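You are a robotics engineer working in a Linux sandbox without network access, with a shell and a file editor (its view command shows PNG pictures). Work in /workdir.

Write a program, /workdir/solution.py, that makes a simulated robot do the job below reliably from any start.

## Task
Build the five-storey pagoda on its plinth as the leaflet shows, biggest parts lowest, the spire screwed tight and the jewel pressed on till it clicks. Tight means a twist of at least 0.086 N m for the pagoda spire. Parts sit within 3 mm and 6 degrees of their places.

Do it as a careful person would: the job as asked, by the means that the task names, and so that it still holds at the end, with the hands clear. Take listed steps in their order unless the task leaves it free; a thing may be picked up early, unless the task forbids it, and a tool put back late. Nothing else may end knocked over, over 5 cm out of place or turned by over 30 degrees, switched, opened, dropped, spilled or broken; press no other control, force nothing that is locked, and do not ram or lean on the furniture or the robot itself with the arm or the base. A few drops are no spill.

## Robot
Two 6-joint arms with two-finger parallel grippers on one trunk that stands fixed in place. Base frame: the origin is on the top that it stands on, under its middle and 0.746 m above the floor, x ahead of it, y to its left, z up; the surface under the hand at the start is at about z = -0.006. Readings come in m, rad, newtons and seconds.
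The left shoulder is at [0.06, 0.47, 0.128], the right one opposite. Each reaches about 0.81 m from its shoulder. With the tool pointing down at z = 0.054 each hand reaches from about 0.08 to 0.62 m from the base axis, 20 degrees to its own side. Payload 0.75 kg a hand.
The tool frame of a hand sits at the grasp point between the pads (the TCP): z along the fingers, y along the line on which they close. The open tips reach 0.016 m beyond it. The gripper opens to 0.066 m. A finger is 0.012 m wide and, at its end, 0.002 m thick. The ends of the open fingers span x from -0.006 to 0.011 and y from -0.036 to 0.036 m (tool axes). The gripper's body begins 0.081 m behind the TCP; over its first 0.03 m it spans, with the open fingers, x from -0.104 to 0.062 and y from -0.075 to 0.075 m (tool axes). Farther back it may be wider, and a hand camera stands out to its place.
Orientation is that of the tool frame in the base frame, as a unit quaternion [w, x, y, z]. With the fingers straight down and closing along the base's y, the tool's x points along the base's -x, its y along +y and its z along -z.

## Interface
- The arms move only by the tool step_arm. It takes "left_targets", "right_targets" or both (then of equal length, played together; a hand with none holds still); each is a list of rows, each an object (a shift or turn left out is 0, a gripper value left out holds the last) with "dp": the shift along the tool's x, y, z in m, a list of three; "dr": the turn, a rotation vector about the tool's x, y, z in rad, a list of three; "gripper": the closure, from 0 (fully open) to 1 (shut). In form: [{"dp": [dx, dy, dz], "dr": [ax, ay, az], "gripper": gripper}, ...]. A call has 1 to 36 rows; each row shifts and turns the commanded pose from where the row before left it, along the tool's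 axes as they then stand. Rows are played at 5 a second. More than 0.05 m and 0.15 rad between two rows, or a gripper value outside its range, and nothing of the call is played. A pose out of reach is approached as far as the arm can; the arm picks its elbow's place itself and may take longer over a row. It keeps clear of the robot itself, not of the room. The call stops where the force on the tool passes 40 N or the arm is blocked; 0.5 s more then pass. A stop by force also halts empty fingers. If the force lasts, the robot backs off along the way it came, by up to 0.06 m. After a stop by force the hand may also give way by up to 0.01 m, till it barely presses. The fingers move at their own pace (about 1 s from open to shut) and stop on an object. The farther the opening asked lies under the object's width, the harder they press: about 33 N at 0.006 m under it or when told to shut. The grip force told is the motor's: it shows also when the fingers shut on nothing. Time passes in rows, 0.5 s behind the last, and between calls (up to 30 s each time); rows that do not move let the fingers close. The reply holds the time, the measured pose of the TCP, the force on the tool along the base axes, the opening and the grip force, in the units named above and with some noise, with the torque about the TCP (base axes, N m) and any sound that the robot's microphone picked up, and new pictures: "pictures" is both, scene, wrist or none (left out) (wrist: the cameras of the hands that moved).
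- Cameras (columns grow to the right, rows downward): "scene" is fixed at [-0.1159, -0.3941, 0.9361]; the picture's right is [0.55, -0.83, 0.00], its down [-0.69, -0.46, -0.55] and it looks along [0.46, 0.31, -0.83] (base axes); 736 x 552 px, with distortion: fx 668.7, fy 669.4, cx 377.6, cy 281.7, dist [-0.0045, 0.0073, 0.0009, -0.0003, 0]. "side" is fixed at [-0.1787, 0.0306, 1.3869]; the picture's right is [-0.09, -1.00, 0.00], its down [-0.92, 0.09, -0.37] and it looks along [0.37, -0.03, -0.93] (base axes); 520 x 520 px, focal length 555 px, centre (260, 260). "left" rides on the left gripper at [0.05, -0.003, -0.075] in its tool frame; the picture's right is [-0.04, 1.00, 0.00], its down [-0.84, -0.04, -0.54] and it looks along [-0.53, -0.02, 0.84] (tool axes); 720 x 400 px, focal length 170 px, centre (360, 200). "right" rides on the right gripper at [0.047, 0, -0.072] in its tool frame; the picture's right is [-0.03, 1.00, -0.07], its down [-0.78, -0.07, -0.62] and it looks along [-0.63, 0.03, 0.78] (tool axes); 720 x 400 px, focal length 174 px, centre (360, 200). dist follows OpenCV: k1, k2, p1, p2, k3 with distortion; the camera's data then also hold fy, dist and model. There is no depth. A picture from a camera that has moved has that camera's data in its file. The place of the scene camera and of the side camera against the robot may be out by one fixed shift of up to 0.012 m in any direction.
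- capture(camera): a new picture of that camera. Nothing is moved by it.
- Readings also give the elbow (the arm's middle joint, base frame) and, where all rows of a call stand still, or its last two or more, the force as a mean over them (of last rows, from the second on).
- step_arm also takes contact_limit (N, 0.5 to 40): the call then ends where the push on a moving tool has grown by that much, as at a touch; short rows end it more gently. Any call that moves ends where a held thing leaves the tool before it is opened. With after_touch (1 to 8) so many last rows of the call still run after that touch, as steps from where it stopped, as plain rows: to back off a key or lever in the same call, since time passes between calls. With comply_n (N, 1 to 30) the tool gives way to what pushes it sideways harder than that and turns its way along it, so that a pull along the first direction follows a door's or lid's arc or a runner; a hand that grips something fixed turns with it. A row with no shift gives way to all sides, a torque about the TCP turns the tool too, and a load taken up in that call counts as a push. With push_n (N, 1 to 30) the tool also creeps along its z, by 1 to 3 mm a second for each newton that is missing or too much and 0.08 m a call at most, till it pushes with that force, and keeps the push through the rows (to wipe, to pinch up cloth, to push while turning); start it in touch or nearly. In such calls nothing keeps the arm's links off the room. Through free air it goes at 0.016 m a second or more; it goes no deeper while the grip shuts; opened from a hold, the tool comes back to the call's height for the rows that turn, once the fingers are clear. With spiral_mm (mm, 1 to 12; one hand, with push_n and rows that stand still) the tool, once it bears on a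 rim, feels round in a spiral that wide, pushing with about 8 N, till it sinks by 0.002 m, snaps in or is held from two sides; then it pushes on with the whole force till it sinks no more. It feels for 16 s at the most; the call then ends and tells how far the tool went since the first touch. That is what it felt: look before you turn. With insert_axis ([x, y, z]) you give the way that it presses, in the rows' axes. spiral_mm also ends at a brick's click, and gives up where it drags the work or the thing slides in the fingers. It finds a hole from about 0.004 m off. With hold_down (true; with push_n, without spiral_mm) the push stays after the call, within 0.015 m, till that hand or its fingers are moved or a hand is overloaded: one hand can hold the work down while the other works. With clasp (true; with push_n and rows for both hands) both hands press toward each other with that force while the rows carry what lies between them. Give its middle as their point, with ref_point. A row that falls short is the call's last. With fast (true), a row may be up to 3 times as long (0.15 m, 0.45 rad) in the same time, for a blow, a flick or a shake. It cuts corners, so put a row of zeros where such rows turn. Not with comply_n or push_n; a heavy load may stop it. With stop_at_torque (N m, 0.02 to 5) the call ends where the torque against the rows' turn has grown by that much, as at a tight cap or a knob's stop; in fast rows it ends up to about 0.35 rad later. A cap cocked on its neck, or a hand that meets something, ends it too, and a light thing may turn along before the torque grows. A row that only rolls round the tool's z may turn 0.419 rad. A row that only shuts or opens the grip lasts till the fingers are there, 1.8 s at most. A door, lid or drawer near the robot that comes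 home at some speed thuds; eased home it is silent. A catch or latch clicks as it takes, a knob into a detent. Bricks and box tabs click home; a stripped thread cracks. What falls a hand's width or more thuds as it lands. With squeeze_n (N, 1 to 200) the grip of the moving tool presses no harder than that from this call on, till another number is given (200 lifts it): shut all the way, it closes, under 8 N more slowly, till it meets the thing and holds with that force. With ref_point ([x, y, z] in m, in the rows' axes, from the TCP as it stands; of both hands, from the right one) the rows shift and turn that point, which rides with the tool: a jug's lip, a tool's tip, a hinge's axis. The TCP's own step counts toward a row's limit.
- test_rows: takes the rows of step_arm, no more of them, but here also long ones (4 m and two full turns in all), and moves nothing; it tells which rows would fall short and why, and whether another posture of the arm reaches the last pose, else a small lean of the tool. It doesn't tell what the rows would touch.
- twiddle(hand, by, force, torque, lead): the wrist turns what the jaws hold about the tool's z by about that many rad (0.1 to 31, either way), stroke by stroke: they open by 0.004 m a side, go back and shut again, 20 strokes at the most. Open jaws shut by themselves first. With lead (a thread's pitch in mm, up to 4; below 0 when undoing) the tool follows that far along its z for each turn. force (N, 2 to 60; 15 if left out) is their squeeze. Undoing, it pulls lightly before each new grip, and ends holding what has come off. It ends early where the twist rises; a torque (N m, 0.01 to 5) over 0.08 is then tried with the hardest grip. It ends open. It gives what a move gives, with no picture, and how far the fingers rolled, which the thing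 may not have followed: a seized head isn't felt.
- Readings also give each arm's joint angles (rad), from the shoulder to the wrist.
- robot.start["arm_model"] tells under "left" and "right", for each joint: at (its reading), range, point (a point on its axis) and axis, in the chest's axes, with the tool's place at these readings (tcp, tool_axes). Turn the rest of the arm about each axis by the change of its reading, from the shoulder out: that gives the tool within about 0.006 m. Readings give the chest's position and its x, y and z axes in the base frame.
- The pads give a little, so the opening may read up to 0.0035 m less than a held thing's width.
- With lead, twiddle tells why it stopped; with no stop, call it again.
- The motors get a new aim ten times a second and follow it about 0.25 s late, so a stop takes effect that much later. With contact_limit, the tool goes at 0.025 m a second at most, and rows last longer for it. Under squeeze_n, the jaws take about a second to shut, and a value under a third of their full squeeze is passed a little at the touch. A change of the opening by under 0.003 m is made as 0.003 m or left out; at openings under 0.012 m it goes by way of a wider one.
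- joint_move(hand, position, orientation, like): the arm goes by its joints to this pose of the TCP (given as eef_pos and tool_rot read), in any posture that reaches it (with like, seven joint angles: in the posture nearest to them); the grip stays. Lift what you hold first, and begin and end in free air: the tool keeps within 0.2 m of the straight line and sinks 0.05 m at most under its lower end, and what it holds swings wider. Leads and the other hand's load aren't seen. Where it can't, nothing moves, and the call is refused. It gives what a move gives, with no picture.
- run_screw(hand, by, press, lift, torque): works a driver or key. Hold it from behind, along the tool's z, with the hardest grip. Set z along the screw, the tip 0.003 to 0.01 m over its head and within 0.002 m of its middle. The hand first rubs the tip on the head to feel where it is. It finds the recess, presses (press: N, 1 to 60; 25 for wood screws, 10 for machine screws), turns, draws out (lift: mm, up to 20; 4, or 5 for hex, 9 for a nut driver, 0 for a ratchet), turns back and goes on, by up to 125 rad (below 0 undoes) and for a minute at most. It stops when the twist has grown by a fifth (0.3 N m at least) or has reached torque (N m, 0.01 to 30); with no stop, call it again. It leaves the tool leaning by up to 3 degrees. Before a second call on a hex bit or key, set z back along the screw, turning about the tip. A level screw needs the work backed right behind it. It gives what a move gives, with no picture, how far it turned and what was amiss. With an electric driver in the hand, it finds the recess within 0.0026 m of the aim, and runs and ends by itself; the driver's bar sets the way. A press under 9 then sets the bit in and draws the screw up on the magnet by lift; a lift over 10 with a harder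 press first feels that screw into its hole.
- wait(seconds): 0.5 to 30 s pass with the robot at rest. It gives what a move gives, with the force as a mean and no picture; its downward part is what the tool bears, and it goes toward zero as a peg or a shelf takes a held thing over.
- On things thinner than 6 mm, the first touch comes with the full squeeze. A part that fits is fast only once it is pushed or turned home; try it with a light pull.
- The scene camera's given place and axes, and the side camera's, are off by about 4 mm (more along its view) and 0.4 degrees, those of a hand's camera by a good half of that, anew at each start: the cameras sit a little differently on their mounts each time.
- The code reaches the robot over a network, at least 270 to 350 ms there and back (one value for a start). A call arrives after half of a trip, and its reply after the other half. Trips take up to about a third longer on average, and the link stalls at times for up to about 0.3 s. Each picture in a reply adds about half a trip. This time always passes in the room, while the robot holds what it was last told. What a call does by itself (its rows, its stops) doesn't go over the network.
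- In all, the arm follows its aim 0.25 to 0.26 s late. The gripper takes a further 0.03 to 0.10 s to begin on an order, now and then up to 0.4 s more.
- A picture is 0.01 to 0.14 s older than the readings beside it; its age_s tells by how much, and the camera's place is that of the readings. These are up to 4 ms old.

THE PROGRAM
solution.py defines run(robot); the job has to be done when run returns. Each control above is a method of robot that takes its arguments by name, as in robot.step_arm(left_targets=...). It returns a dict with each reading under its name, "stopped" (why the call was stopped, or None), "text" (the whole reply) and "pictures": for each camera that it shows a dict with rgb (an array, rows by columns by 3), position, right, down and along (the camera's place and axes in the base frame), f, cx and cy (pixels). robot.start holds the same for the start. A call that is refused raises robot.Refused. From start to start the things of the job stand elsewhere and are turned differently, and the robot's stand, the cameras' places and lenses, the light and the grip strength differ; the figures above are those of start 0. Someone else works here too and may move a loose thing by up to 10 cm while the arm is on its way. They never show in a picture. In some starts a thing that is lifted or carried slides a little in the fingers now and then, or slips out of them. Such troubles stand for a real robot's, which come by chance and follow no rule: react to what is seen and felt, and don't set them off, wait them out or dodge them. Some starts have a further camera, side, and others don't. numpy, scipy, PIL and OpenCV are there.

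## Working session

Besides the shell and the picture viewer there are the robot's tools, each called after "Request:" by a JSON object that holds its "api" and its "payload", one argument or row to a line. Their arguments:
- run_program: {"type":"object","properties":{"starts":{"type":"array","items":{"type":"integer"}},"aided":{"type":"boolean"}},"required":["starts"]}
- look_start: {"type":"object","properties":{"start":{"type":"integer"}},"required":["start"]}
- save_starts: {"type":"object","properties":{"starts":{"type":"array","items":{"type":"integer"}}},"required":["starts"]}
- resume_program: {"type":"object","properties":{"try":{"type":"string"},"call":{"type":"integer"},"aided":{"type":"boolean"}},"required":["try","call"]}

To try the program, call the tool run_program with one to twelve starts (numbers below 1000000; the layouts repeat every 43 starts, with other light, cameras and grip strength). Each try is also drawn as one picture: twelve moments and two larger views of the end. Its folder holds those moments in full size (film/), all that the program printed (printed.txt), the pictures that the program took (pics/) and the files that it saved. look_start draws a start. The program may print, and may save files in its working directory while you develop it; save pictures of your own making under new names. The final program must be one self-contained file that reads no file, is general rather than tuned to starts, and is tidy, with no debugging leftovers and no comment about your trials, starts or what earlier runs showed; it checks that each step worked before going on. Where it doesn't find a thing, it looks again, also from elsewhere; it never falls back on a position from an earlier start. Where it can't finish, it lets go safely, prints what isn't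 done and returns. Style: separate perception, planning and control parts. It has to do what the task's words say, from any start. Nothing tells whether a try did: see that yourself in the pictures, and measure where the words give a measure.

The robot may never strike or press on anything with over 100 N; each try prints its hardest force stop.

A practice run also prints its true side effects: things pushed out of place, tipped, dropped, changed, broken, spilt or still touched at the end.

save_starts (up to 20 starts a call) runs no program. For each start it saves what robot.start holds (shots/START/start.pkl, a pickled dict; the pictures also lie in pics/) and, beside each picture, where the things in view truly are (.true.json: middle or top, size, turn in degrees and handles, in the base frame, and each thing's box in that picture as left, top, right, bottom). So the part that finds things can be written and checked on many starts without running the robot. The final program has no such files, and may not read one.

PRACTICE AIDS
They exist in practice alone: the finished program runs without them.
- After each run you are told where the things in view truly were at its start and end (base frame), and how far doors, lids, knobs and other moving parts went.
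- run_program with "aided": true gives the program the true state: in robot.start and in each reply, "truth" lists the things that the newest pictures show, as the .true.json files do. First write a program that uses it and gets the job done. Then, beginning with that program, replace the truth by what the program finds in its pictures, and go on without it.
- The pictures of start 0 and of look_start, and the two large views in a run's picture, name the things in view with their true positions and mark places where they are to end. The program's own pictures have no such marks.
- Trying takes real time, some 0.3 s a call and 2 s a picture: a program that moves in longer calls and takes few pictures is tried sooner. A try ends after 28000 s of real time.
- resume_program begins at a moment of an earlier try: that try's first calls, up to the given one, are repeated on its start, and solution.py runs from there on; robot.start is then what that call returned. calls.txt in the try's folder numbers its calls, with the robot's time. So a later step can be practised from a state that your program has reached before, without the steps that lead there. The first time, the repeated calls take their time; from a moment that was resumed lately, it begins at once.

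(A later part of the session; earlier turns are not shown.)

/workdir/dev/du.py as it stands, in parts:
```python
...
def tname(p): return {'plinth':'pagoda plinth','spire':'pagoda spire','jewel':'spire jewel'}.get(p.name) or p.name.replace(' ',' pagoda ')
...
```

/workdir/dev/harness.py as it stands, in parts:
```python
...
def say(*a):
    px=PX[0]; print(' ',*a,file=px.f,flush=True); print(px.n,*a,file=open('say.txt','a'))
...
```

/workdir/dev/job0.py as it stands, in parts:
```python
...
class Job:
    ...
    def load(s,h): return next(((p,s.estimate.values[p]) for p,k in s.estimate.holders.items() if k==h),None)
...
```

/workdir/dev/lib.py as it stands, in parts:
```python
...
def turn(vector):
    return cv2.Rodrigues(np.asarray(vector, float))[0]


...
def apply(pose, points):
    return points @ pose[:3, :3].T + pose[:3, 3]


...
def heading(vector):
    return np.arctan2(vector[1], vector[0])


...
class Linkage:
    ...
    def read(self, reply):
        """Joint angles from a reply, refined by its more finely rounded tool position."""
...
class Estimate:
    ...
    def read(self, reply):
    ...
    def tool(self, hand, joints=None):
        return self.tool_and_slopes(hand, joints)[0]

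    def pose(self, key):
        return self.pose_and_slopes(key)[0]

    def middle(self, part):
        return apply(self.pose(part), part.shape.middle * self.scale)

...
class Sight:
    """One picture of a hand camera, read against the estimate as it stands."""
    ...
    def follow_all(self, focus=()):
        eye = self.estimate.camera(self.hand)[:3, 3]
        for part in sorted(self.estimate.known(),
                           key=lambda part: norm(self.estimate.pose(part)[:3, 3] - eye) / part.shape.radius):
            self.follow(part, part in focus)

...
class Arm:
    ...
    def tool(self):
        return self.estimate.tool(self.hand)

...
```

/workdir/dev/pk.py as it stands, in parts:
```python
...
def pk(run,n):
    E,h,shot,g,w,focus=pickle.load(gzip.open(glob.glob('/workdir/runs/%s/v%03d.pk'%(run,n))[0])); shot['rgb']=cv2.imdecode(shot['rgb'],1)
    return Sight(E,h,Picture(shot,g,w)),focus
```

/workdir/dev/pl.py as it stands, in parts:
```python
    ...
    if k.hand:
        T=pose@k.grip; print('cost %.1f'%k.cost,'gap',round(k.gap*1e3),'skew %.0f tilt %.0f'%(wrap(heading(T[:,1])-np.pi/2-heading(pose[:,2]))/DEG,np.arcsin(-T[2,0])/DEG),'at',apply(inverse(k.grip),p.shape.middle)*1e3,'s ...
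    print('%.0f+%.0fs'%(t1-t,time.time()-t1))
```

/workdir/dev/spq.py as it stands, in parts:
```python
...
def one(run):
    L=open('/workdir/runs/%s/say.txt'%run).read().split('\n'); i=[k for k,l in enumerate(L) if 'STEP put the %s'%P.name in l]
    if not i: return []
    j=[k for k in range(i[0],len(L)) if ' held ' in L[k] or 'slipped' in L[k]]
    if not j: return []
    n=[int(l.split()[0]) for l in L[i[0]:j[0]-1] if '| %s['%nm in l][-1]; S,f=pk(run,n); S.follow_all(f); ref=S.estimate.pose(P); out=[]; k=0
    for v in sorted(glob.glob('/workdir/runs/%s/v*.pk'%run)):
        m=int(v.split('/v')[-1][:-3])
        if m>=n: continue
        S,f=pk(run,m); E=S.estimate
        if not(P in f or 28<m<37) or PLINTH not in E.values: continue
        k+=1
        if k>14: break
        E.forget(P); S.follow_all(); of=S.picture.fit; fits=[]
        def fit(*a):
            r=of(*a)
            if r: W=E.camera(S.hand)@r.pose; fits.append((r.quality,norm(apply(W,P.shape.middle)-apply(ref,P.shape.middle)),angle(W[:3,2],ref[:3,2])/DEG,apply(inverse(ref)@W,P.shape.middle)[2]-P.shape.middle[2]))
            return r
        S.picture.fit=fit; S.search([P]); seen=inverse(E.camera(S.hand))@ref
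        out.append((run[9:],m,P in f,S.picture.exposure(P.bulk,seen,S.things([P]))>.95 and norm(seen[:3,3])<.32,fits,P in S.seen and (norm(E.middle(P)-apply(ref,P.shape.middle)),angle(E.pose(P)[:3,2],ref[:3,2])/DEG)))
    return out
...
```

View /workdir/view/s.png

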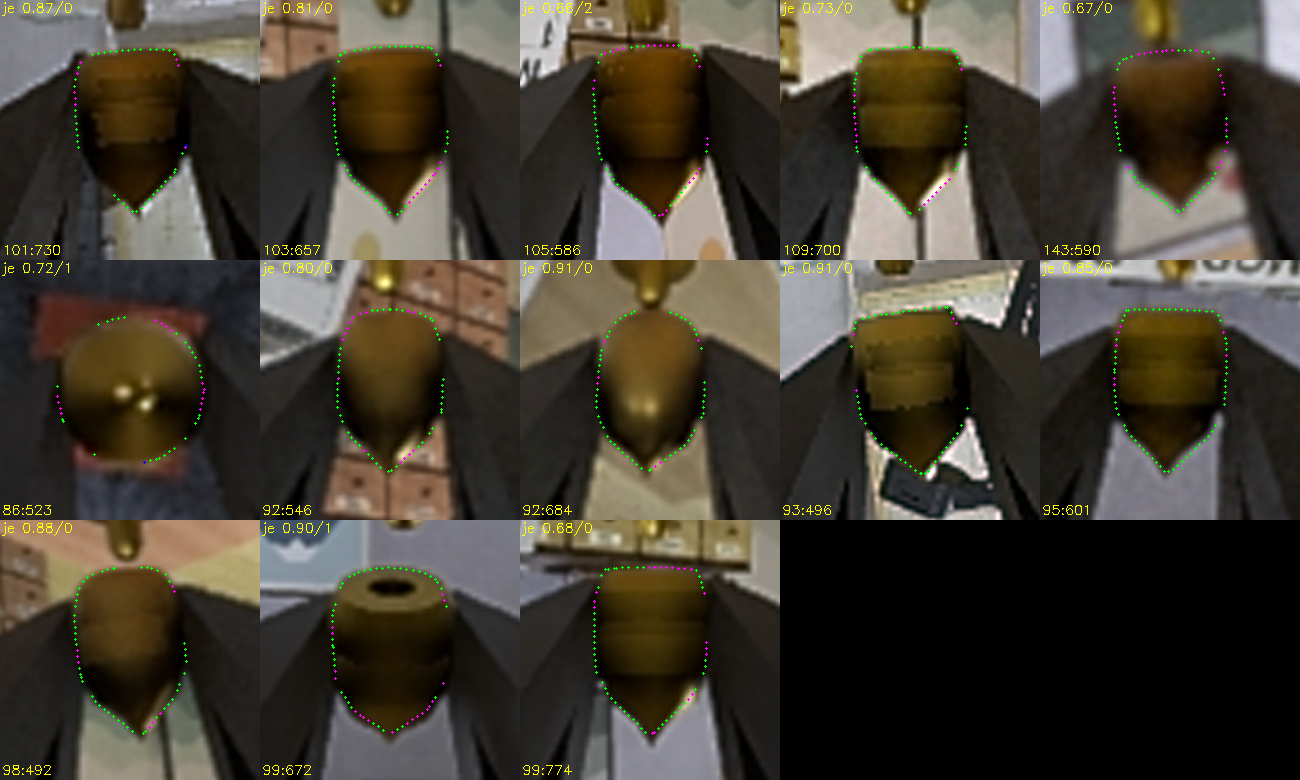

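```bash
cd /workdir && cat src/30_estimate.py; cat dev/pk.py dev/qv.py
```

```text
# ======================================================================================================
# Perception: one filter over the kit's scale, the arms' reading errors and the parts' poses
# ======================================================================================================

GROUND_CELL = 0.002
GROUND = np.moveaxis(np.mgrid[-0.1:0.66:GROUND_CELL, -0.62:0.62:GROUND_CELL], 0, -1)


class Filter:
    """An extended Kalman filter over named vectors and poses. A pose's error is a twist in its own axes."""

    def __init__(self, sizes):
        ends = np.cumsum(list(sizes.values()))
        self.slots = {key: slice(end - size, end) for (key, size), end in zip(sizes.items(), ends)}
        self.values, self.cov = {}, np.zeros((ends[-1], ends[-1]))

    def select(self, key):
        return np.eye(len(self.cov))[self.slots[key]]

    def put(self, key, value, own, slopes=None):
        """Sets a quantity. Its error follows the others' by `slopes` and has the covariance `own` on top."""
        slot = self.slots[key]
        slopes = 0 * self.select(key) if slopes is None else slopes
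        shared = slopes @ self.cov
        self.cov[slot], self.cov[:, slot] = shared, shared.T
        self.cov[slot, slot] = shared @ slopes.T + own
        self.values[key] = value

    def doubt(self, slopes):
        return slopes @ self.cov @ slopes.T

    def update(self, slopes, information, pull):
        gain = self.cov @ slopes.T @ np.linalg.inv(np.eye(len(pull)) + information @ self.doubt(slopes))
        step = gain @ pull
        self.cov = self.cov - gain @ information @ slopes @ self.cov
        carry = np.eye(len(step))
        for key, value in self.values.items():
            slot = self.slots[key]
            if value.ndim == 2:
                self.values[key] = value @ twist(step[slot])
                carry[slot, slot] = adjoint(inverse(twist(step[slot])))
            else:
                self.values[key] = value + step[slot]
        self.cov = carry @ (self.cov + self.cov.T) @ carry.T / 2


class Estimate:
    """Where the hands, their cameras and the parts truly are."""

    ERRORS = {"offset": [0.02, 0.01, 0.015, 0.04, 0.03, 0.04], "base": [0.005] * 3 + [0.004, 0.004, 1e-4]}

    def __init__(self, start):
        sizes = {"scale": 1, **{part: 6 for part in PARTS}}
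        for hand in HANDS:
            sizes.update({(hand, name): len(sd) for name, sd in self.ERRORS.items()})
            sizes.update({(hand, "mount"): 6, (hand, "play"): 6})
        self.filter = Filter(sizes)
        self.values = self.filter.values
        self.links = {hand: Linkage(start, hand) for hand in HANDS}
        self.joints, self.gaps, self.holders, self.tower, self.fastened = {}, {}, {}, [], set()
        self.fixtures = {hand: (ARM_FOOT, shift(link.foot * [1, 1, 0])) for hand, link in self.links.items()}
        self.fixtures["mast"] = MAST, np.eye(4)
        self.felt = np.zeros(GROUND.shape[:2], bool)
        self.conviction = {}  # by how much a part has fitted better than it would end for end
        self.filter.put("scale", np.array([1.02]), np.array([[0.03 ** 2]]))
        self.read(start)
        for hand in HANDS:
            for name, sd in self.ERRORS.items():
                self.filter.put((hand, name), np.zeros(len(sd)), np.diag(sd) ** 2)
            shot = start["pictures"][hand]
            camera = frame_of_axes([shot["right"], shot["down"], shot["along"]], shot["position"])
            mount = inverse(self.links[hand].forward(self.joints[hand])) @ camera
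            self.filter.put((hand, "mount"), mount, spread([1.5, 1.5, 3], 0.25))

    def read(self, reply):
        for hand in HANDS:
            joints = self.links[hand].read(reply)
            kept = np.exp(-2 * norm(joints - self.joints[hand])) if hand in self.joints else 0
            key = hand, "play"  # what the error model misses; it fades as the posture changes
            self.filter.put(key, kept * self.values.get(key, np.zeros(6)), (1 - kept ** 2) * spread(0.35, 0.12),
                            kept * self.filter.select(key))
            self.joints[hand], self.gaps[hand] = joints, reply[f"{hand}_finger_gap"]

    @property
    def scale(self):
        return self.values["scale"][0]

    @property
    def sized(self):
        return np.diag([self.scale] * 3 + [1])

    @property
    def table(self):
        return self.values[PLINTH][2, 3] if PLINTH in self.values else 0.0

    def boards(self):
        """The boards as shapes: each patch of felt with the rim round it. The arms' mats are as blue."""
        mats = np.any([(np.abs(GROUND - link.foot[:2] + [0.1, 0]) < [0.21, 0.12]).all(-1)
                       for link in self.links.values()], 0)
        (patches, count), shapes = label(binary_erosion(self.felt, iterations=2)), []
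        for patch in (patches == 1 + index for index in range(count)):
            if patch.sum() > 30 and mats[patch].mean() < 0.5:
                outline = cv2.convexHull(np.float32(GROUND[patch]))
                rim = np.array(square((19.5, -20), (19.5, 0))) @ turn(-Z * cv2.minAreaRect(outline)[2] * DEG)
                top = np.insert(outline, 2, self.table + BOARD_HEIGHT, axis=2) / MM
                shapes.append(Shape([((top + rim).reshape(-1, 3), FELT)]))
        return shapes

    def held_by(self, hand):
        return next((part for part, holder in self.holders.items() if holder == hand), None)

    def known(self):
        return [part for part in PARTS if part in self.values]

    def loose(self):
        return [part for part in self.known() if part not in self.tower and part not in self.holders]

    def tool_and_slopes(self, hand, joints=None):
        joints, select = self.joints[hand] if joints is None else joints, self.filter.select
        pose, by_joint = self.links[hand].jacobian(joints + self.values[hand, "offset"])
        slopes = by_joint @ select((hand, "offset"))
        slopes += adjoint(inverse(pose)) @ select((hand, "base"))
        return (twist(self.values[hand, "base"]) @ pose @ twist(self.values[hand, "play"]),
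                slopes + select((hand, "play")))

    def pose_and_slopes(self, key):
        """The pose in the base frame of a part or a camera mount, and how its error follows the state's."""
        own, slopes = self.values[key], self.filter.select(key)
        hand = self.holders.get(key) if key in PARTS else key[0]
        if hand is None:
            return own, slopes
        tool, tool_slopes = self.tool_and_slopes(hand)
        return tool @ own, slopes + adjoint(inverse(own)) @ tool_slopes

    def tool(self, hand, joints=None):
        return self.tool_and_slopes(hand, joints)[0]

    def pose(self, key):
        return self.pose_and_slopes(key)[0]

    def middle(self, part):
        return apply(self.pose(part), part.shape.middle * self.scale)

    def camera(self, hand):
        return self.pose((hand, "mount"))

    def joints_for(self, hand, tool):
        """The readings at which the hand truly stands at `tool`, or None."""
        goal = inverse(twist(self.values[hand, "base"])) @ tool @ inverse(twist(self.values[hand, "play"]))
        true = self.links[hand].solve(goal)
        return None if true is None else true - self.values[hand, "offset"]

    def sighting(self, hand, part):
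        """The pose in which a hand's camera should see a part, and how its error follows the state's."""
        camera, camera_slopes = self.pose_and_slopes((hand, "mount"))
        pose, slopes = self.pose_and_slopes(part)
        seen = inverse(camera) @ pose
        slopes = slopes - adjoint(inverse(seen)) @ camera_slopes
        slopes[:3] += inverse(seen)[:3, 3:] / self.scale @ self.filter.select("scale")
        return seen, slopes

    def weigh(self, fit, slopes, noise):
        """Softens a fit's evidence by the noise of the shape models. Gives it with its surprise (chi squared)."""
        soften = np.linalg.inv(np.eye(6) + fit.information @ noise)
        information, pull = soften @ fit.information, soften @ fit.pull
        doubt = self.filter.doubt(slopes) + 1e-3 * noise
        tight, loose = (np.linalg.inv(information + np.linalg.inv(cov)) for cov in (doubt, doubt + spread(5, 10)))
        return information, pull, pull @ (loose - tight) @ pull

    def locate(self, part, pose):
        """Notes a newly found part. The plinth stands level on the table and begins the tower."""
        self.holders.pop(part, None)
        self.conviction[part] = 0.0
        if part is PLINTH:
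            level = frame(turn(Z * heading(pose[:, 0])), [*pose[:2, 3], self.table])
            self.filter.put(part, level, spread([50, 50, 10], [0.1, 0.1, 30]))
            self.tower = [part]
        else:
            self.filter.put(part, pose, spread(10, 15))

    def rest(self, part):
        """Draws a small part, whose distance pictures tell poorly, onto the table or the board that it lies on."""
        pose, slopes = self.pose_and_slopes(part)
        rise = pose[2, :3] @ (adjoint(shift(-part.shape.middle)) @ slopes)[:3] - self.filter.select(PLINTH)[2]
        ground = self.table + BOARD_HEIGHT * (distance_to(self.boards(), [[*self.middle(part)[:2], self.table]]) < 0.003)
        gap = ground - apply(pose @ self.sized, part.shape.points)[:, 2].min()
        if abs(gap) < 5 * MM:
            self.filter.update(rise[None], np.eye(1) / (0.4 * MM) ** 2, gap / (0.4 * MM) ** 2)

    def loosen(self, part, own):
        self.filter.put(part, self.values[part], own, self.filter.select(part))

    def unsettle(self, part):
        if part in self.tower:
            self.shake_tower(slide=50)
        else:
            self.loosen(part, spread(10, 15))

    def forget(self, part):
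        self.holders.pop(part, None)
        self.values.pop(part, None)

    def attach(self, part, hand, in_hand, own):
        """Notes that a hand holds a part; the covariance `own` is in the tool's axes."""
        self.filter.put(part, in_hand, adjoint(inverse(in_hand)) @ own @ adjoint(inverse(in_hand)).T)
        self.holders[part] = hand
        self.fastened.discard(part)

    def let_slide(self, hand):
        """Allows for a held part having crept along the pads."""
        part = self.held_by(hand)
        if part:
            back = adjoint(inverse(self.values[part]) @ shift(0.01 * Z))
            self.loosen(part, back @ spread([0.3, 0.02, 0.3], [0.05, 0.5, 0.05]) @ back.T)

    def release(self, part, own):
        pose, slopes = self.pose_and_slopes(part)
        self.holders.pop(part)
        self.filter.put(part, pose, own, slopes)

    def expect_on_tower(self, part, own):
        """Supposes that a part rests on the tower's top, give or take the covariance `own`."""
        pose, slopes = self.pose_and_slopes(self.tower[-1])
        resting = self.seat() @ shift(Z * part.proud)
        self.filter.put(part, resting, own, adjoint(inverse(resting) @ pose) @ slopes)

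    def count_in(self, part):
        """Adds a part to the tower if it has been seen where it belongs."""
        off = inverse(self.seat()) @ self.pose(part)
        if norm(apply(off, part.shape.middle)[:2]) < 2.5 * MM and abs(off[2, 3] - part.proud) < 3 * MM:
            self.expect_on_tower(part, spread([0.3, 0.3, 1 if part.round else 0.3], 0.5))
            self.tower.append(part)
        return part in self.tower

    def daylight(self, part):
        """How far a part of the tower stands over its seat."""
        under = self.tower[self.tower.index(part) - 1]
        return self.pose(part)[2, 3] - self.pose(under)[2, 3] - under.seat * self.scale

    def shake_tower(self, slide=1.0, wind=0.5):
        """Allows for the tower having slid as a whole under a touch, and for the play in each of its joints."""
        for level, base in enumerate(self.tower):
            push = sum(self.filter.select(part).T @ adjoint(inverse(self.values[part]) @ self.values[base])
                       for part in self.tower[level:])
            own = (spread([0.15, 0.15, 0.02], [0.03, 0.03, wind]) if level
                   else spread([slide, slide, 0.02], [0.01, 0.01, slide]))
            self.filter.cov += push @ own @ push.T

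    def winding(self, part):
        """How far a square part of the tower is turned against the plinth."""
        return wrap(heading(self.pose(part)[:, 0]) - heading(self.pose(PLINTH)[:, 0]), np.pi / 2)

    def wind_tower(self, top):
        """Expects the tower to be wound evenly within its play, with the top roof at the angle `top`."""
        squares = [part for part in self.tower if not part.round]
        for part, share in zip(squares, np.linspace(0, 1, len(squares))):
            self.values[part] = self.values[part] @ spin(Z * (top * share - self.winding(part)))
        self.shake_tower(wind=0.8)

    def seat(self, yaw=0.0):
        """Where the next part belongs: on the tower's top, square with the plinth but for `yaw`."""
        top = self.tower[-1]
        return frame(turn(Z * (heading(self.pose(PLINTH)[:, 0]) + (0 if top.round else self.winding(top)) + yaw)),
                     apply(self.pose(top), Z * top.seat * self.scale))
from du import *
import gzip
def pk(run,n):
    E,h,shot,g,w,focus=pickle.load(gzip.open(glob.glob('/workdir/runs/%s/v%03d.pk'%(run,n))[0])); shot['rgb']=cv2.imdecode(shot['rgb'],1)
    return Sight(E,h,Picture(shot,g,w)),focus
from pk import *
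def qshot(S,p,size=330):
    E=S.estimate; M=inverse(E.camera(S.hand))@E.pose(p)@E.sized; pic=S.picture
    u=pic.project(apply(M,p.shape.points)); c=(u.min(0)+u.max(0))/2; w=min(400,np.ptp(u,axis=0).max()*1.3+10); z=size/w
    im=cv2.warpAffine(np.clip(pic.rgb,0,255).astype(np.uint8),np.c_[np.eye(2)*z,size/2-c*z],(size,size),flags=cv2.INTER_CUBIC)
    o=pic.outline(p.shape,M,S.things([p]),6/z)
    if len(o.points):
        px=pic.project(apply(M,o.points)); off,sure=pic.find_edges(px,o,2)
        for v,a,b in zip(((px-c)*z+size/2).round().astype(int),off,sure): cv2.circle(im,tuple(map(int,v)),1,(0,0,255) if b<=.15 else (255,0,255) if abs(a)>1 else (0,255,0),-1)
    cv2.putText(im,short(p)+' %.2f/%d'%S.seen.get(p,(0,0)),(2,12),0,.45,(255,255,0)); return im
if __name__=='__main__':
    ims=[]
    for a in sys.argv[1:]:
        if 'start' in a: run=a; continue
        n,names=a.split(':'); S,f=pk(run,int(n)); S.follow_all(f)
        for p in PARTS:
            if short(p) in names.split(',') and p in S.estimate.values: ims.append(qshot(S,p)); cv2.putText(ims[-1],run[9:]+':'+n,(2,324),0,.45,(255,255,0))
    save('s.png',grid(ims,4))
```

```bash
cd /workdir && python3 - <<'P'
import json,glob
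f=sorted(glob.glob('shots/0/pics/*.true.json'))[0]
T=json.load(open(f))
T=T if isinstance(T,list) else T.get('things',T)
for t in T:
    if 'jewel' in t['name'] or 'spire' in t['name']: print(t)
P
awk '$1>=535 && $1<=610' runs/039_start92/say.txt | cut -c1-160 | head -50
```

```text
{'name': 'pagoda spire', 'centre': [0.41, -0.352, 0.009], 'size': [0.02, 0.02, 0.068], 'yaw': -177.0, 'tilt': 94, 'foot_top_z': [-0.007, 0.025]}
{'name': 'spire jewel', 'centre': [0.208, -0.38, 0.01], 'size': [0.013, 0.013, 0.018], 'yaw': 172.0, 'tilt': 0, 'foot_top_z': [0.001, 0.019]}
536 lower [-0.1  0.3 -1.6  8.1  1.8 10.6] b 11.9
539 look r je:8/0 | je[ 2.7 -1.3  0.2] 0/0
539 held [ 1.2  0.   1.  -0.7  8.2  0.1] gap -0.6
542 look r ro4:8/3 sp:9/0 je:7/1 | je[ 2.1 -0.9 -0.5] 1/1 sp[ 4.5  1.5 -2.1] 0/0
545 settle [ 0.5 -0.4  0.  -0.4  3.2  4.5] b -0.8
546 look r ro4:8/0 ro3:9/0 sp:9/0 je:7/0 | je[ 2.3 -0.5 -0.6] 0/0
551 settle [ 0.2 -0.6  0.8 -1.5 -0.1  4.2] b -2.6
552 lower [ 0.3 -0.1 -7.7 -3.3  1.1  3.9] b 2.5
554 settle [ 0.2 -0.4 -0.5  2.3  0.2 -3.4] b -0.7
555 look r ro4:8/0 ro3:9/0 sp:9/0 | je[ 2.3 -0.9 -1.2] 0/0 UNSEEN
556 settle [ 0.4 -0.1 -0.1  4.6 -1.4 -3.4] b -0.5
559 lower [-1.1 -0.2 -7.7  1.   2.8 -0.2] b 5.6
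562 settle [-0.4  0.4 -0.8  0.6 -2.8  0.9] b -0.5
563 look r ro4:8/0 ro3:9/0 sp:9/0 je:6/2 | je[ 1.8 -0.8 -1. ] 0/0
564 settle [-0.   0.1  0.2 -7.9  3.   0.5] b -0.4
566 lower [ -0.4  -0.5  -7.3 -10.6   4.9   0.3] b 3.4
570 settle [ 0.8 -0.3  0.2 -3.1  1.4  1.1] b -2.0
571 look r ro4:8/0 ro3:8/0 sp:9/1 je:6/0 | je[ 1.9 -0.6 -1.4] 0/0
573 settle [-0.1  0.   1.1 -3.9  0.6  1.1] b -0.4
576 lower [ -0.3  -0.4  -7.4 -17.3  11.   -1. ] b 3.1
578 settle [-0.5  0.3 -0.9 -0.4  2.9  1.8] b 0.2
579 look r ro4:8/0 ro3:8/1 sp:9/0 je:6/2 | je[ 2.3 -1.3 -1.6] 0/0
581 settle [ 0.3 -0.2  0.6 -2.8  2.2  2.7] b -0.8
583 lower [-1.1 -0.4 -6.9 -7.6  6.4  2.2] b 4.5
585 settle [-0.1 -0.2 -0.6  1.  -1.2  0.3] b 0.0
586 look r ro4:8/0 ro3:9/0 sp:9/1 je:6/0 | je[ 1.9 -1.4 -1.8] 0/1
589 settle [ 0.1 -0.3 -0.7 -1.5 -0.2  1.4] b -3.8
592 lower [-0.   0.3 -7.  -2.5  0.5  0.7] b 2.9
594 settle [-0.1  0.4 -0.6 -2.6 -3.   5.5] b -0.7
595 look r ro4:8/0 ro3:9/0 sp:9/0 je:6/0 | je[ 1.2 -1.7 -1.7] 0/0
598 settle [-0.3  0.2  0.8 -2.4  0.9 -4.3] b -2.0
601 lower [ -0.8  -0.5  -7.  -11.4   7.7  -5.7] b 3.4
603 settle [-0.3  0.3  0.3  1.6 -3.8  0.1] b 0.0
604 look r ro4:8/0 ro3:8/0 sp:9/0 je:7/0 | je[ 1.6 -1.4 -1.5] 0/1
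605 settle [ 0.2 -0.3  0.9 -1.3 -1.6  2.8] b -0.6
607 lower [ 0.3 -0.1 -6.9 -9.4  3.4  0.6] b 2.4
607 PRINT Trying to put the jewel on: the jewel didn't go on.
607 STEP free the hands t 1404.7
```

```bash
cd /workdir && cat src/35_sight.py
```

```text
# ======================================================================================================
# Perception: following and finding the parts in the hand cameras' pictures
# ======================================================================================================

FINGER_COLOUR, STONE_COLOUR = np.array([30.4, 28.7, 26.8]), np.array([146.0, 146.0, 146.0])
GOOD_FIT = 0.65

Finding = namedtuple("Finding", "merit part fit")


def lattice(count):
    """Points that fill the square from -1 to 1."""
    return np.array(list(itertools.product(np.linspace(-1, 1, count), repeat=2)))


def resting_poses(part, tumbled):
    """The ways in which a part can rest on a level surface, with its middle over the origin."""
    turns = [turn(Z * yaw * DEG) for yaw in range(0, 1 if part.round else 90, 10)]
    slopes = (90,) if part.round else (90, 122) if tumbled and part.kind == "storey" else ()
    turns += [turn(Z * yaw * DEG) @ turn(Y * slope * DEG) for yaw, slope in box(range(0, 360, 15), slopes)]
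    return [frame(rotation, [*-(rotation @ part.shape.middle)[:2], -(part.shape.points @ rotation[2]).min()])
            for rotation in turns]


class Sight:
    """One picture of a hand camera, read against the estimate as it stands."""

    def __init__(self, estimate, hand, picture):
        self.estimate, self.hand, self.picture = estimate, hand, picture
        self.seen = {}

    def things(self, but=()):
        """What stands in front of the camera, as (shape, pose) in its axes."""
        estimate, back = self.estimate, inverse(self.estimate.camera(self.hand))
        return ([(make_fingers(estimate.gaps[hand]), back @ estimate.tool(hand)) for hand in HANDS]
                + [(shape, back @ pose) for shape, pose in estimate.fixtures.values()]
                + [(part.shape, back @ estimate.pose(part) @ estimate.sized)
                   for part in estimate.known() if part not in but])

    def colours_of(self, material, things=None):
        """The colours of the pixels that should show some material."""
        pixels = (lattice(240) + 1) / 2 * (self.picture.size - 1)
        shown = (self.picture.cast(things or self.things(), pixels)[1] == material).reshape(240, 240)
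        return self.picture.colours(pixels.reshape(240, 240, 2))[binary_erosion(shown, iterations=1 if things else 2)]

    def fit_fingers(self):
        """Learns from the fingers' outline how the camera sits on the hand."""
        estimate, key = self.estimate, (self.hand, "mount")
        slopes = -adjoint(estimate.values[key]) @ estimate.filter.select(key)
        fit = self.picture.fit(make_fingers(estimate.gaps[self.hand]), inverse(estimate.values[key]),
                               2 * estimate.filter.doubt(slopes) + spread(0.5, 0.05))
        if fit and fit.quality > GOOD_FIT:
            estimate.filter.update(slopes, *estimate.weigh(fit, slopes, spread(0.3, 0.2))[:2])

    def fit(self, part, start, doubt, others):
        fit = self.picture.fit(part.shape, start, doubt, others, self.estimate.scale)
        if fit and 0.4 < fit.quality < 0.8:
            fit = self.picture.fit(part.shape, fit.pose, doubt, others, self.estimate.scale)
        return fit if fit and fit.quality > GOOD_FIT and fit.count > (20 if part is JEWEL else 45) else None

    def right_way_round(self, part, fit):
        """For a part whose ends look much alike: the fit, or its reverse if the views so far speak for that."""
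        estimate, middle = self.estimate, shift(0.9 * part.shape.middle)
        reverse = self.fit(part, fit.pose @ middle @ spin(X * np.pi) @ inverse(middle),
                           adjoint(middle) @ spread(2, 5) @ adjoint(middle).T, self.things([part]))
        estimate.conviction[part] += fit.quality - (reverse.quality if reverse else 0.55)
        if estimate.conviction[part] > -0.08:
            return fit
        estimate.locate(part, estimate.camera(self.hand) @ reverse.pose)
        return reverse

    def absorb(self, part, fit, may_have_moved=True):
        """Feeds the filter with a fit. A fit far off the estimate is dropped, or shows a move."""
        estimate = self.estimate
        if part is JEWEL and part in estimate.loose():
            fit = self.right_way_round(part, fit)
        expected, slopes = estimate.sighting(self.hand, part)
        gap = inverse(expected) @ fit.pose
        back = adjoint(frame(gap[:3, :3]))
        information = back @ fit.information @ back.T
        fit = fit._replace(information=information, pull=back @ fit.pull + information @ untwist(gap))
        to_camera = inverse(fit.pose)[:3, 3]
        blur = (0.1 * MM + 0.0012 * norm(to_camera)) * (1.5 if part.round else 1)
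        lean = blur / part.shape.radius / DEG
        about_middle = adjoint(shift(part.shape.middle))
        noise = about_middle @ spread(blur / MM, [lean, lean, 90 if part.round else lean]) @ about_middle.T
        noise[:3, :3] += np.outer(to_camera, to_camera) * (blur / part.shape.radius) ** 2
        information, pull, surprise = estimate.weigh(fit, slopes, noise)
        if surprise > 30:
            if fit.quality < 0.7 or not may_have_moved:
                return
            estimate.unsettle(part)
            slopes = estimate.sighting(self.hand, part)[1]
        estimate.filter.update(slopes, information, pull)
        self.seen[part] = fit.quality, surprise

    def follow(self, part, may_have_moved):
        """Looks for a part where it is expected."""
        expected, slopes = self.estimate.sighting(self.hand, part)
        middle = apply(expected, part.shape.middle)
        if (norm(middle) > min(0.45, 0.1 + 10 * part.shape.radius)
                or not self.picture.contains(self.picture.project(middle))):
            return
        others, about_middle = self.things([part]), adjoint(shift(part.shape.middle))
        for slack in [spread(0.7, 1.5), spread(4, 10)][:1 + may_have_moved]:
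            doubt = 2 * self.estimate.filter.doubt(slopes) + about_middle @ slack @ about_middle.T
            fit = self.fit(part, expected, doubt, others)
            if fit:
                self.absorb(part, fit, may_have_moved)
                return

    def follow_all(self, focus=()):
        eye = self.estimate.camera(self.hand)[:3, 3]
        for part in sorted(self.estimate.known(),
                           key=lambda part: norm(self.estimate.pose(part)[:3, 3] - eye) / part.shape.radius):
            self.follow(part, part in focus)

    def misses_tower(self):
        """Whether the tower's top should show well, and yet neither the tower's edges nor its red are there."""
        tower = self.estimate.tower
        expected = self.estimate.sighting(self.hand, tower[-1])[0]
        if set(tower) & set(self.seen) or self.picture.exposure(tower[-1].bulk, expected, self.things(tower)) < 0.6:
            return False
        reds = likeness(self.colours_of(RED, [(tower[-1].shape, expected @ self.estimate.sized)]), 0)[:, RED]
        return reds.sum() <= 0.4 * len(reds)

    def ground_view(self, height, but=()):
        """The picture laid onto the ground cells at some height: their colours, and which of them it shows
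        with no known thing in the way."""
        camera = self.estimate.camera(self.hand)
        places = np.dstack([GROUND, np.full(GROUND.shape[:2], height)])
        seen = apply(inverse(camera), places)
        pixels = self.picture.project(seen)
        free = (self.picture.contains(pixels, 2) & (seen[..., 2] > 0.02)
                & (norm(GROUND - camera[:2, 3], axis=2) < min(0.3, 1.3 * (camera[2, 3] - height))))
        free[free] = np.isinf(self.picture.cast(self.things(but), pixels[free])[0])
        return self.picture.colours(pixels), binary_erosion(free, iterations=2)

    def map_boards(self):
        colours, free = self.ground_view(self.estimate.table + BOARD_HEIGHT)
        self.estimate.felt[free] = likeness(colours[free], 0)[:, FELT] > 0.5

    def table_warmths(self):
        colours, free = self.ground_view(self.estimate.table)
        suits = likeness(colours[free], 0)
        return warmth_of(colours[free][suits[:, [RED, FELT, PAPER, ROBOT]].max(1, initial=0) < 0.3])

    def spots(self, part, but=()):
        """Places that look like this kind of part and that no known thing explains, best first."""
        height = self.level_of(part) + (0.005 if part.round else 0.02)
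        colours, free = self.ground_view(height, but)
        suits = likeness(colours[free], self.picture.table_warmth)

        def share(material, blur):
            image = np.zeros(free.shape, np.float32)
            image[free] = suits[:, material]
            return gaussian_filter(image, blur / GROUND_CELL)

        if part is PLINTH:
            response = 1.5 * (1.4 * share(STONE, 0.027) - 0.9 * share(STONE, 0.009)) * share(WOOD, 0.009)
        else:
            response = share(BRASS if part.round else RED, 0.0045 if part is JEWEL else 0.014)
        peaks = (response == maximum_filter(response, 13)) & (response > 0.12)
        return [np.r_[place, height] for place in GROUND[peaks][np.argsort(-response[peaks])][:8]]

    def level_of(self, part):
        """About how high a part's foot is: in the tower, or else on the table or on a board."""
        if part in self.estimate.tower:
            return self.estimate.pose(part)[2, 3]
        return self.estimate.table + (0 if part is PLINTH else 0.6 * BOARD_HEIGHT)

    def match(self, part, pose, others, reach):
        """Slides a part's silhouette over the picture to where its colours suit best: (score, pose there)."""
        picture, back = self.picture, inverse(self.estimate.camera(self.hand))
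        seen = back @ pose @ self.estimate.sized
        corners = picture.project(apply(seen, part.bulk.points))
        pixels = corners.min(0) + (lattice(24) + 1) / 2 * np.ptp(corners, axis=0)
        material = picture.cast([(part.shape, seen)], pixels)[1]
        shown = (material != ROOM) & picture.contains(pixels) & np.isinf(picture.cast(others, pixels)[0])
        slides = np.c_[lattice(15), np.zeros(225)] * reach
        middles = picture.project(apply(back, apply(pose, part.shape.middle) + slides))
        suits = picture.suits_at(pixels[shown] + (middles - middles[112])[:, None], material[shown])
        weights = np.where(np.isin(material[shown], (TILE, STONE)), 0.25, 1)
        scores = (suits - 0.4) @ weights * np.prod(np.ptp(corners, axis=0))
        return scores.max(), shift(slides[scores.argmax()]) @ pose

    def recognise(self, spot, parts, but=()):
        """Which of the parts lies at a spot: a finding, or None."""
        estimate, others = self.estimate, self.things(but)
        camera, camera_slopes = estimate.pose_and_slopes((self.hand, "mount"))
        level, findings = self.level_of(parts[0]), []
        for part in parts:
            matches = [(0, shift([*spot[:2], level]) @ pose) for pose in resting_poses(part, len(parts) == 1)]
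            for reach, kept in (0.032 if part is SPIRE else 0.012, 8), (0.004, 6 if part is JEWEL else 2):
                matches = sorted((self.match(part, pose, others[:2], reach) for _, pose in matches),
                                 key=lambda entry: -entry[0])[:kept]
            for score, pose in matches:
                start, back = inverse(camera) @ pose, adjoint(frame(pose[:3, :3].T, part.shape.middle))
                if score <= 0 or self.picture.exposure(part.bulk, start, others) < (0.5 if part is PLINTH else 0.8):
                    continue
                doubt = (back @ spread(4, [6, 6, 10]) @ back.T
                         + estimate.filter.doubt(adjoint(inverse(start)) @ camera_slopes) / 4)
                fit = self.fit(part, start, doubt, others)
                if fit:
                    found = camera @ fit.pose
                    lowest = apply(found @ estimate.sized, part.shape.points)[:, 2].min()
                    foot = (lowest + found[2, 3]) / 2 if found[2, 2] > 0.9 else lowest
                    off = (foot - level) / (0.004 + np.sqrt(np.trace(doubt[:3, :3]) - 3 * 0.004 ** 2))
                    findings.append(Finding(fit.quality - 0.02 * off ** 2, part, fit))
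        if not findings:
            return None
        kind = max(findings, key=lambda finding: finding.fit.count * (finding.fit.quality - 0.5)).part.kind
        best = max((finding for finding in findings if finding.part.kind == kind), key=lambda finding: finding.merit)
        return best if best.merit > (0.64 if best.part is SPIRE else 0.7) else None

    def search(self, parts, doubted=()):
        """Looks for those of some parts, all of one look, that aren't seen yet, at the spots that no other
        known thing explains but the doubted ones."""
        estimate, parts = self.estimate, [part for part in parts if part not in self.seen]
        but = [*parts, *doubted]
        findings = [self.recognise(spot, parts, but) for spot in (self.spots(parts[0], but) if parts else ())]
        for _, part, fit in sorted(filter(None, findings), key=lambda finding: -finding.merit):
            found = estimate.camera(self.hand) @ fit.pose
            rivals = [other for other in estimate.loose()
                      if norm(estimate.middle(other) - apply(found, part.shape.middle)) < 0.015]
            if part in self.seen or set(rivals) & set(self.seen):
                continue
            for rival in rivals:
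                estimate.forget(rival)
            if part in estimate.tower:
                yaw = heading((inverse(found) @ estimate.pose(part))[:, 0])
                fit = self.fit(part, fit.pose @ spin(Z * (yaw - wrap(yaw, np.pi / 2))), spread(1, 1), self.things(but))
            else:
                estimate.locate(part, found)
            if fit:
                self.absorb(part, fit)

    def take_stock(self):
        """Finds the loose storeys and roofs that are new, have been moved, or were taken for others."""
        loose = [part for part in STOREYS + ROOFS if part not in [*self.estimate.tower, *self.estimate.holders]]
        self.search(loose)

    def leaflet_votes(self, stands):
        """How well the picture suits the leaflet at each stand (x, y, yaw): paper inside its rim, none outside."""
        across, up = np.linspace(-0.19, 0.19, 8), np.linspace(0.15, 0.9, 4)
        marks = np.array(box(across, (0.04, 0.3), (1,)) + box((-0.195, 0.195), up, (1,))
                         + box(across, (-0.06,), (-1,)) + box((-0.23, 0.23), up - 0.1, (-1,)))
        flat = stands[:, :2] @ [[1], [1j]] + np.exp(1j * stands[:, 2:]) * (0.186 * marks[:, 1] + 1j * marks[:, 0])
        heights = self.estimate.table + 0.265 * marks[:, 1].clip(0) + 0 * flat.real
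        seen = apply(inverse(self.estimate.camera(self.hand)), np.stack([flat.real, flat.imag, heights], -1))
        pixels = self.picture.project(seen)
        shown = self.picture.contains(pixels) * (1 - self.picture.suits_at(pixels, ROBOT))
        return (shown * (self.picture.suits_at(pixels, PAPER) - 0.45)) @ marks[:, 2]
```

```bash
cd /workdir/dev && cat > jb.py <<'P'
from pk import *
import harness
from multiprocessing import Pool
def one(run):
    out=[]
    run=os.path.basename(run); L=open('/workdir/runs/%s/say.txt'%run).read().split('\n'); k=0
    cks=sorted(int(os.path.basename(c)[1:-3]) for c in glob.glob('/workdir/runs/%s/c*.ck'%run))
    for i,l in enumerate(L):
        if ' look ' in l and '| je[' in l:
            n=int(l.split()[0]); E=pickle.load(gzip.open('/workdir/runs/%s/v%03d.pk'%(run,n)))[0]
            if JEWEL not in E.holders: k=0; continue
            k+=1
            if k!=2: continue
            px,_=pickle.load(gzip.open('/workdir/runs/%s/c%03d.ck'%(run,max(c for c in cks if c<n)))); T=px.T
            S,f=pk(run,n); E=S.estimate; ORIG(S,f); Tl=E.tool(S.hand); R=turn(Z*(heading(Tl[:,1])-np.pi/2))
            je=np.array(l.split('| je[')[1].split(']')[0].split(),float)
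            e=lambda p:(E.middle(p)-T[tname(p)]['centre'])*1e3
            tip=apply(E.pose(SPIRE),Z*.068)-E.middle(SPIRE)
            res=[x.split('[')[1].split()[2] for x in L[i:i+4] if ' lower' in x][:1]
            r=[(je-e(SPIRE))@R,(e(SPIRE)-e(ROOFS[4]))@R,(e(ROOFS[4])-e(PLINTH))@R,tip@R*1e3]
            out.append((run,n,np.array(r)[:,:2].ravel(),np.arcsin(-Tl[2,0])/DEG,res))
    return out
if __name__=='__main__':
    ORIG=Sight.follow_all.__closure__[[type(c.cell_contents).__name__=='function' and c.cell_contents.__name__=='follow_all' for c in Sight.follow_all.__closure__].index(True)].cell_contents
    runs=[r for d in sys.argv[1:] for r in sorted(glob.glob('/workdir/runs/'+d))]
    A=[]
    print('je-sp   sp-ro4   ro4-pl  tip-mid')
    for o in Pool(6).map(one,runs):
        for run,n,r,t,res in o: print(run,n,' '.join('%5.1f'%x for x in r),'tilt %.0f'%t,res); A.append(r)
    print(np.mean(A,0).round(2),np.std(A,0).round(2))
P
nproc; python3 jb.py '03[789]*'
```

```text
2
je-sp   sp-ro4   ro4-pl  tip-mid
037_start54 714   0.2  -1.3  -0.5  -0.2   0.2   0.1   0.0   0.0 tilt -44 []
037_start65 624  -0.1   0.0  -0.6   1.0  -0.7   2.7  -0.1   0.1 tilt 60 []
037_start72 590   0.7   0.6   0.2  -0.2  -1.0   0.5   0.0   0.1 tilt -89 []
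037_start72 656   2.2  -0.2  -0.2   0.3   0.8   1.3   0.0  -0.1 tilt 75 []
037_start76 663   1.3   0.4   0.1  -0.2   0.3   0.6   0.0   0.0 tilt 74 []
037_start76 753   1.6   1.2   0.1  -0.2   0.1   0.6   0.1   0.1 tilt 89 []
037_start80 665   0.5  -0.2   0.8  -0.1  -0.5   1.1   0.1   0.2 tilt -75 []
037_start81 592   3.3  -1.6  -0.5   0.5  -0.2   1.8  -0.2   0.1 tilt 75 []
037_start82 658   0.1   0.2   0.9  -0.4  -0.7   0.0  -0.0   0.1 tilt -90 []
038_start44 549   0.3  -0.2   0.7  -0.3  -0.2  -0.1  -0.0   0.1 tilt 59 []
038_start48 764  -3.2   0.2  -0.0  -0.1  -1.1   0.6  -0.0   0.0 tilt -89 []
038_start51 610  -2.3   0.1   0.2   0.1   0.2   0.2  -0.0   0.1 tilt 59 []
038_start59 539  -1.2   0.3   0.8  -0.5   2.4   0.1   0.4   0.1 tilt 61 []
038_start63 549  -1.1   0.1   0.2   0.1   0.4   0.1  -0.1  -0.2 tilt 59 []
038_start64 583  -1.9  -0.2  -0.0   0.1  -0.5  -0.1  -0.2   0.1 tilt 60 []
038_start68 598   0.3   0.7  -0.2   0.2   0.1   1.1   0.2   0.1 tilt 60 []
038_start69 527   0.3   0.5  -0.5  -0.2  -0.2   0.1   0.1  -0.0 tilt 59 []
038_start70 539  -0.2  -0.3   0.7  -0.6   0.6  -1.4  -0.0   0.1 tilt 59 []
038_start74 728   0.3  -0.2   0.8  -0.6  -1.5  -0.5   0.1  -0.2 tilt -89 []
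038_start79 612  -1.6   0.2  -0.3  -0.4  -0.1  -0.2  -0.1  -0.1 tilt 60 []
038_start84 646  -0.9   0.5  -0.2  -0.9  -0.3  -0.3   0.1  -0.2 tilt 60 []
039_start101 723  -0.8  -0.6  -0.4   0.8   0.9   0.8   0.0   0.1 tilt 59 []
039_start103 653  -0.6   1.2  -0.9   0.6   0.6   0.2  -0.3  -0.1 tilt 59 []
039_start105 582  -0.0  -0.5   0.5   0.4  -0.7   1.0  -0.1  -0.1 tilt 60 []
039_start109 697  -2.6  -0.4   0.3   0.2   1.0   0.2   0.0  -0.1 tilt 59 []
039_start143 584  -0.5  -0.4   0.4   0.7   0.0  -0.3   0.1   0.0 tilt 75 []
039_start86 520   0.6   0.2   0.2  -1.0   0.9  -0.5  -0.0  -0.1 tilt -30 []
039_start92 542  -3.4   0.2   0.1   0.2   1.0   1.1   0.2   0.1 tilt 45 []
039_start92 681  -0.9   0.7   0.4  -0.6   0.5   0.5   0.2   0.0 tilt 29 []
039_start93 493   1.7  -0.9  -0.1  -0.1   1.3  -1.6   0.0  -0.2 tilt 59 []
039_start95 597  -1.1  -0.2   0.1   1.0  -0.2   0.5   0.2   0.1 tilt 59 []
039_start98 488  -0.4   0.6  -0.0   0.0  -0.3   1.6   0.1   0.1 tilt 44 []
039_start99 666   3.7   0.5  -0.8   0.4  -0.3   0.6   0.2   0.2 tilt 89 []
039_start99 769   1.0  -0.6   0.3  -0.4   0.1   1.8   0.1   0.1 tilt 60 []
[-0.14  0.02  0.07 -0.01  0.09  0.41  0.03  0.01] [1.59 0.61 0.47 0.49 0.77 0.86 0.13 0.12]
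```

```bash
cd /workdir && sed -n 60,178p src/20_vision.py
```

```text
    def project(self, points):
        return self.centre + self.focal * points[..., :2] / np.maximum(points[..., 2:], 1e-3)

    def rays(self, pixels):
        pixels = np.atleast_2d(pixels)
        return np.c_[(pixels - self.centre) / self.focal, np.ones(len(pixels))]

    def contains(self, pixels, margin=0):
        return ((pixels > margin) & (pixels < self.size - 1 - margin)).all(-1)

    def colours(self, pixels):
        pixels = pixels.astype(np.float32)
        return cv2.remap(self.rgb, pixels[..., 0], pixels[..., 1], cv2.INTER_LINEAR,
                         borderMode=cv2.BORDER_REPLICATE)

    def cast(self, things, pixels):
        """Depth and material that each pixel would show of the (shape, pose) things."""
        rays = self.rays(pixels)
        ways = unit(rays)
        depth, material = np.full(len(rays), np.inf), np.full(len(rays), ROOM)
        for shape, pose in things:
            middle = apply(pose, shape.middle)
            near = np.flatnonzero(middle @ middle - (ways @ middle) ** 2 < (1.15 * shape.radius) ** 2)
            if len(near):
                back = np.linalg.inv(pose)
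                found, made_of = shape.hit(back[:3, 3], rays[near] @ back[:3, :3].T)
                closer = found < depth[near]
                depth[near[closer]], material[near[closer]] = found[closer], made_of[closer]
        return depth, material

    def exposure(self, shape, pose, others):
        """The share of a shape that is in the picture and not hidden by the others."""
        points = apply(pose, skin(shape))
        pixels = self.project(points)
        return np.mean(self.contains(pixels) & (self.cast(others, pixels)[0] > points[:, 2]))

    def outline(self, shape, pose, others, spacing=2.0):
        """Points on the visible borders between the shape's materials and whatever lies behind them."""
        facing = shape.planes[:, :3] @ np.linalg.inv(pose)[:3, 3] + shape.planes[:, 3] > 0
        edges = apply(pose, shape.edges)
        chosen = np.flatnonzero((facing[shape.faces[:, 0]] != facing[shape.faces[:, 1]])
                                & (edges[:, :2, 2].min(1) > 0.008))
        first, last, inner = np.moveaxis(edges[chosen], 1, 0)
        run = self.project(last) - self.project(first)
        normals = unit(run[:, ::-1] * [1, -1])
        inward = self.project(0.99 * first + 0.01 * inner) - self.project(first)
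        normals *= -np.sign((normals * inward).sum(1))[:, None]
        lengths = np.minimum(norm(run, axis=1), 40 * spacing)
        marks = np.arange(spacing / 2, lengths.sum(), spacing)
        edge = np.searchsorted(np.cumsum(lengths), marks)
        share = ((np.cumsum(lengths)[edge] - marks) / lengths[edge])[:, None]
        points = shape.edges[chosen[edge], 0] * share + shape.edges[chosen[edge], 1] * (1 - share)
        placed = apply(pose, points)
        shown = self.contains(self.project(placed), 3)
        points, placed, edge = points[shown], placed[shown], edge[shown]
        normals, inside = normals[edge], shape.faces[chosen[edge], 2]
        probes = self.project(placed) + np.array([-0.1, 0.1, -1.8, 1.8])[:, None, None] * normals
        depth, seen = (found.reshape(4, -1) for found in self.cast([(shape, pose), *others], probes.reshape(-1, 2)))
        clear = ((seen[0] == inside) & (seen[2] == inside) & (seen[1] != inside) & (seen[3] == seen[1])
                 & (seen[1] != ROBOT) & (depth[1] > placed[:, 2] - 0.002) & (depth[0] > placed[:, 2] - 0.006))
        plainness = shape.plainness[chosen[edge]] * np.where(np.isin(inside, (WOOD, STEEL)) & (seen[1] == ROOM), 0.4, 1)
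        return Outline(points[clear], normals[clear], inside[clear], seen[1, clear], plainness[clear])

    def find_edges(self, pixels, outline, reach):
        """For each outline point: how far along its normal the real edge lies, and how sure that is."""
        steps = np.arange(-np.ceil(reach) - 3, np.ceil(reach) + 3.1, 0.5)
        along = outline.normals[:, None]
        colours = self.colours(pixels[:, None] + steps[:, None] * along)
        behind = colours[:, -3:].mean(1, keepdims=True)
        ground_warmth = np.clip(warmth_of(behind) * (1 - likeness(behind, 0)[..., RED]), 0.05, self.table_warmth)
        suits, rows = likeness(colours, ground_warmth), np.arange(len(pixels))
        inside, outside = suits[rows, :, outline.inside], suits[rows, :, outline.outside]
        k, roots = np.arange(6, len(steps) - 6), np.sqrt(colours)
        score = (np.sqrt(norm(roots[:, k + 2] - roots[:, k - 2], axis=2))
                 * (inside[:, k - 3] + inside[:, k - 5]) / 2
                 * (1 - 0.4 * (inside[:, k + 3] + inside[:, k + 5])) * (0.1 + 0.9 * outside[:, k + 4]))
        best = (score * np.exp(-0.6 * (steps[k] / reach) ** 2)).argmax(1)
        offsets, window = steps[k[best]], np.arange(-2.5, 2.6, 0.5)
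        for _ in range(2):
            colours = self.colours(pixels[:, None] + (offsets[:, None] + window)[..., None] * along)
            before = colours[:, :3].mean(1)
            change = colours[:, -3:].mean(1) - before
            contrast = norm(change, axis=1) + 1e-6
            passed = np.einsum("nkc,nc->nk", colours[:, 2:-2] - before[:, None], change) / contrast[:, None] ** 2
            offsets = offsets + np.clip((0.5 - passed.clip(-0.2, 1.2).mean(1)) * 3.5, -1.5, 1.5)
        return offsets, np.clip(score[rows, best] / 0.6, 0, 1) ** 2 * np.clip((contrast - 6) / 20, 0, 1)

    def fit(self, shape, start, doubt, others=(), scale=1.0, rounds=9):
        """Moves a shape from the pose `start`, whose covariance is `doubt`, onto its edges in the picture.
        The edges' evidence on a twist from the fitted pose comes back as a Gaussian in information form."""
        sized, stiffness = np.diag([scale, scale, scale, 1]), np.linalg.inv(doubt)
        pose, reach, result = start, None, None
        spacing = np.clip(shape.radius * self.focal / norm(apply(start, shape.middle)) / 14, 0.7, 3)
        for _ in range(rounds):
            outline = self.outline(shape, pose @ sized, others, spacing)
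            if len(outline.points) < 12:
                return None
            placed = apply(pose, outline.points * scale)
            lever = np.c_[outline.normals, -(outline.normals * placed[:, :2]).sum(1) / placed[:, 2]]
            lever = (lever * self.focal / placed[:, 2:]) @ pose[:3, :3]
            slopes = np.c_[lever, cross(outline.points * scale, lever)]
            if reach is None:
                reach = np.clip(2.5 * np.sqrt(((slopes @ doubt) * slopes).sum(1).mean()), 2, 12)
            offsets, sure = self.find_edges(self.project(placed), outline, reach)
            weights = outline.plainness * sure / (1 + (offsets / (0.3 * reach)) ** 2) * spacing / (0.5 * reach) ** 2
            slopes = np.c_[slopes, np.ones(len(slopes))]  # blur widens or narrows an outline as a whole
            full, pull = slopes.T @ (slopes * weights[:, None]), slopes.T @ (weights * offsets)
            blur = full[:6, 6] / (full[6, 6] + 1 / 0.15 ** 2)
            information = full[:6, :6] - np.outer(blur, full[6, :6])
            pull = pull[:6] - blur * pull[6]
            step = np.linalg.solve(information + stiffness, pull + stiffness @ untwist(inverse(pose) @ start))
            pose, moved = pose @ twist(step), slopes[:, :6] @ step
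            quality = np.average((np.abs(offsets - moved) < 1) & (sure > 0.15), weights=outline.plainness)
            result = Fit(pose, information, pull - information @ step, quality, len(sure) * spacing)
            if reach <= 2 and np.abs(moved).mean() < 0.15:
                break
            reach = max(2, min(reach, max(0.6 * reach, 3 * np.abs(moved).mean())))
        return result
```

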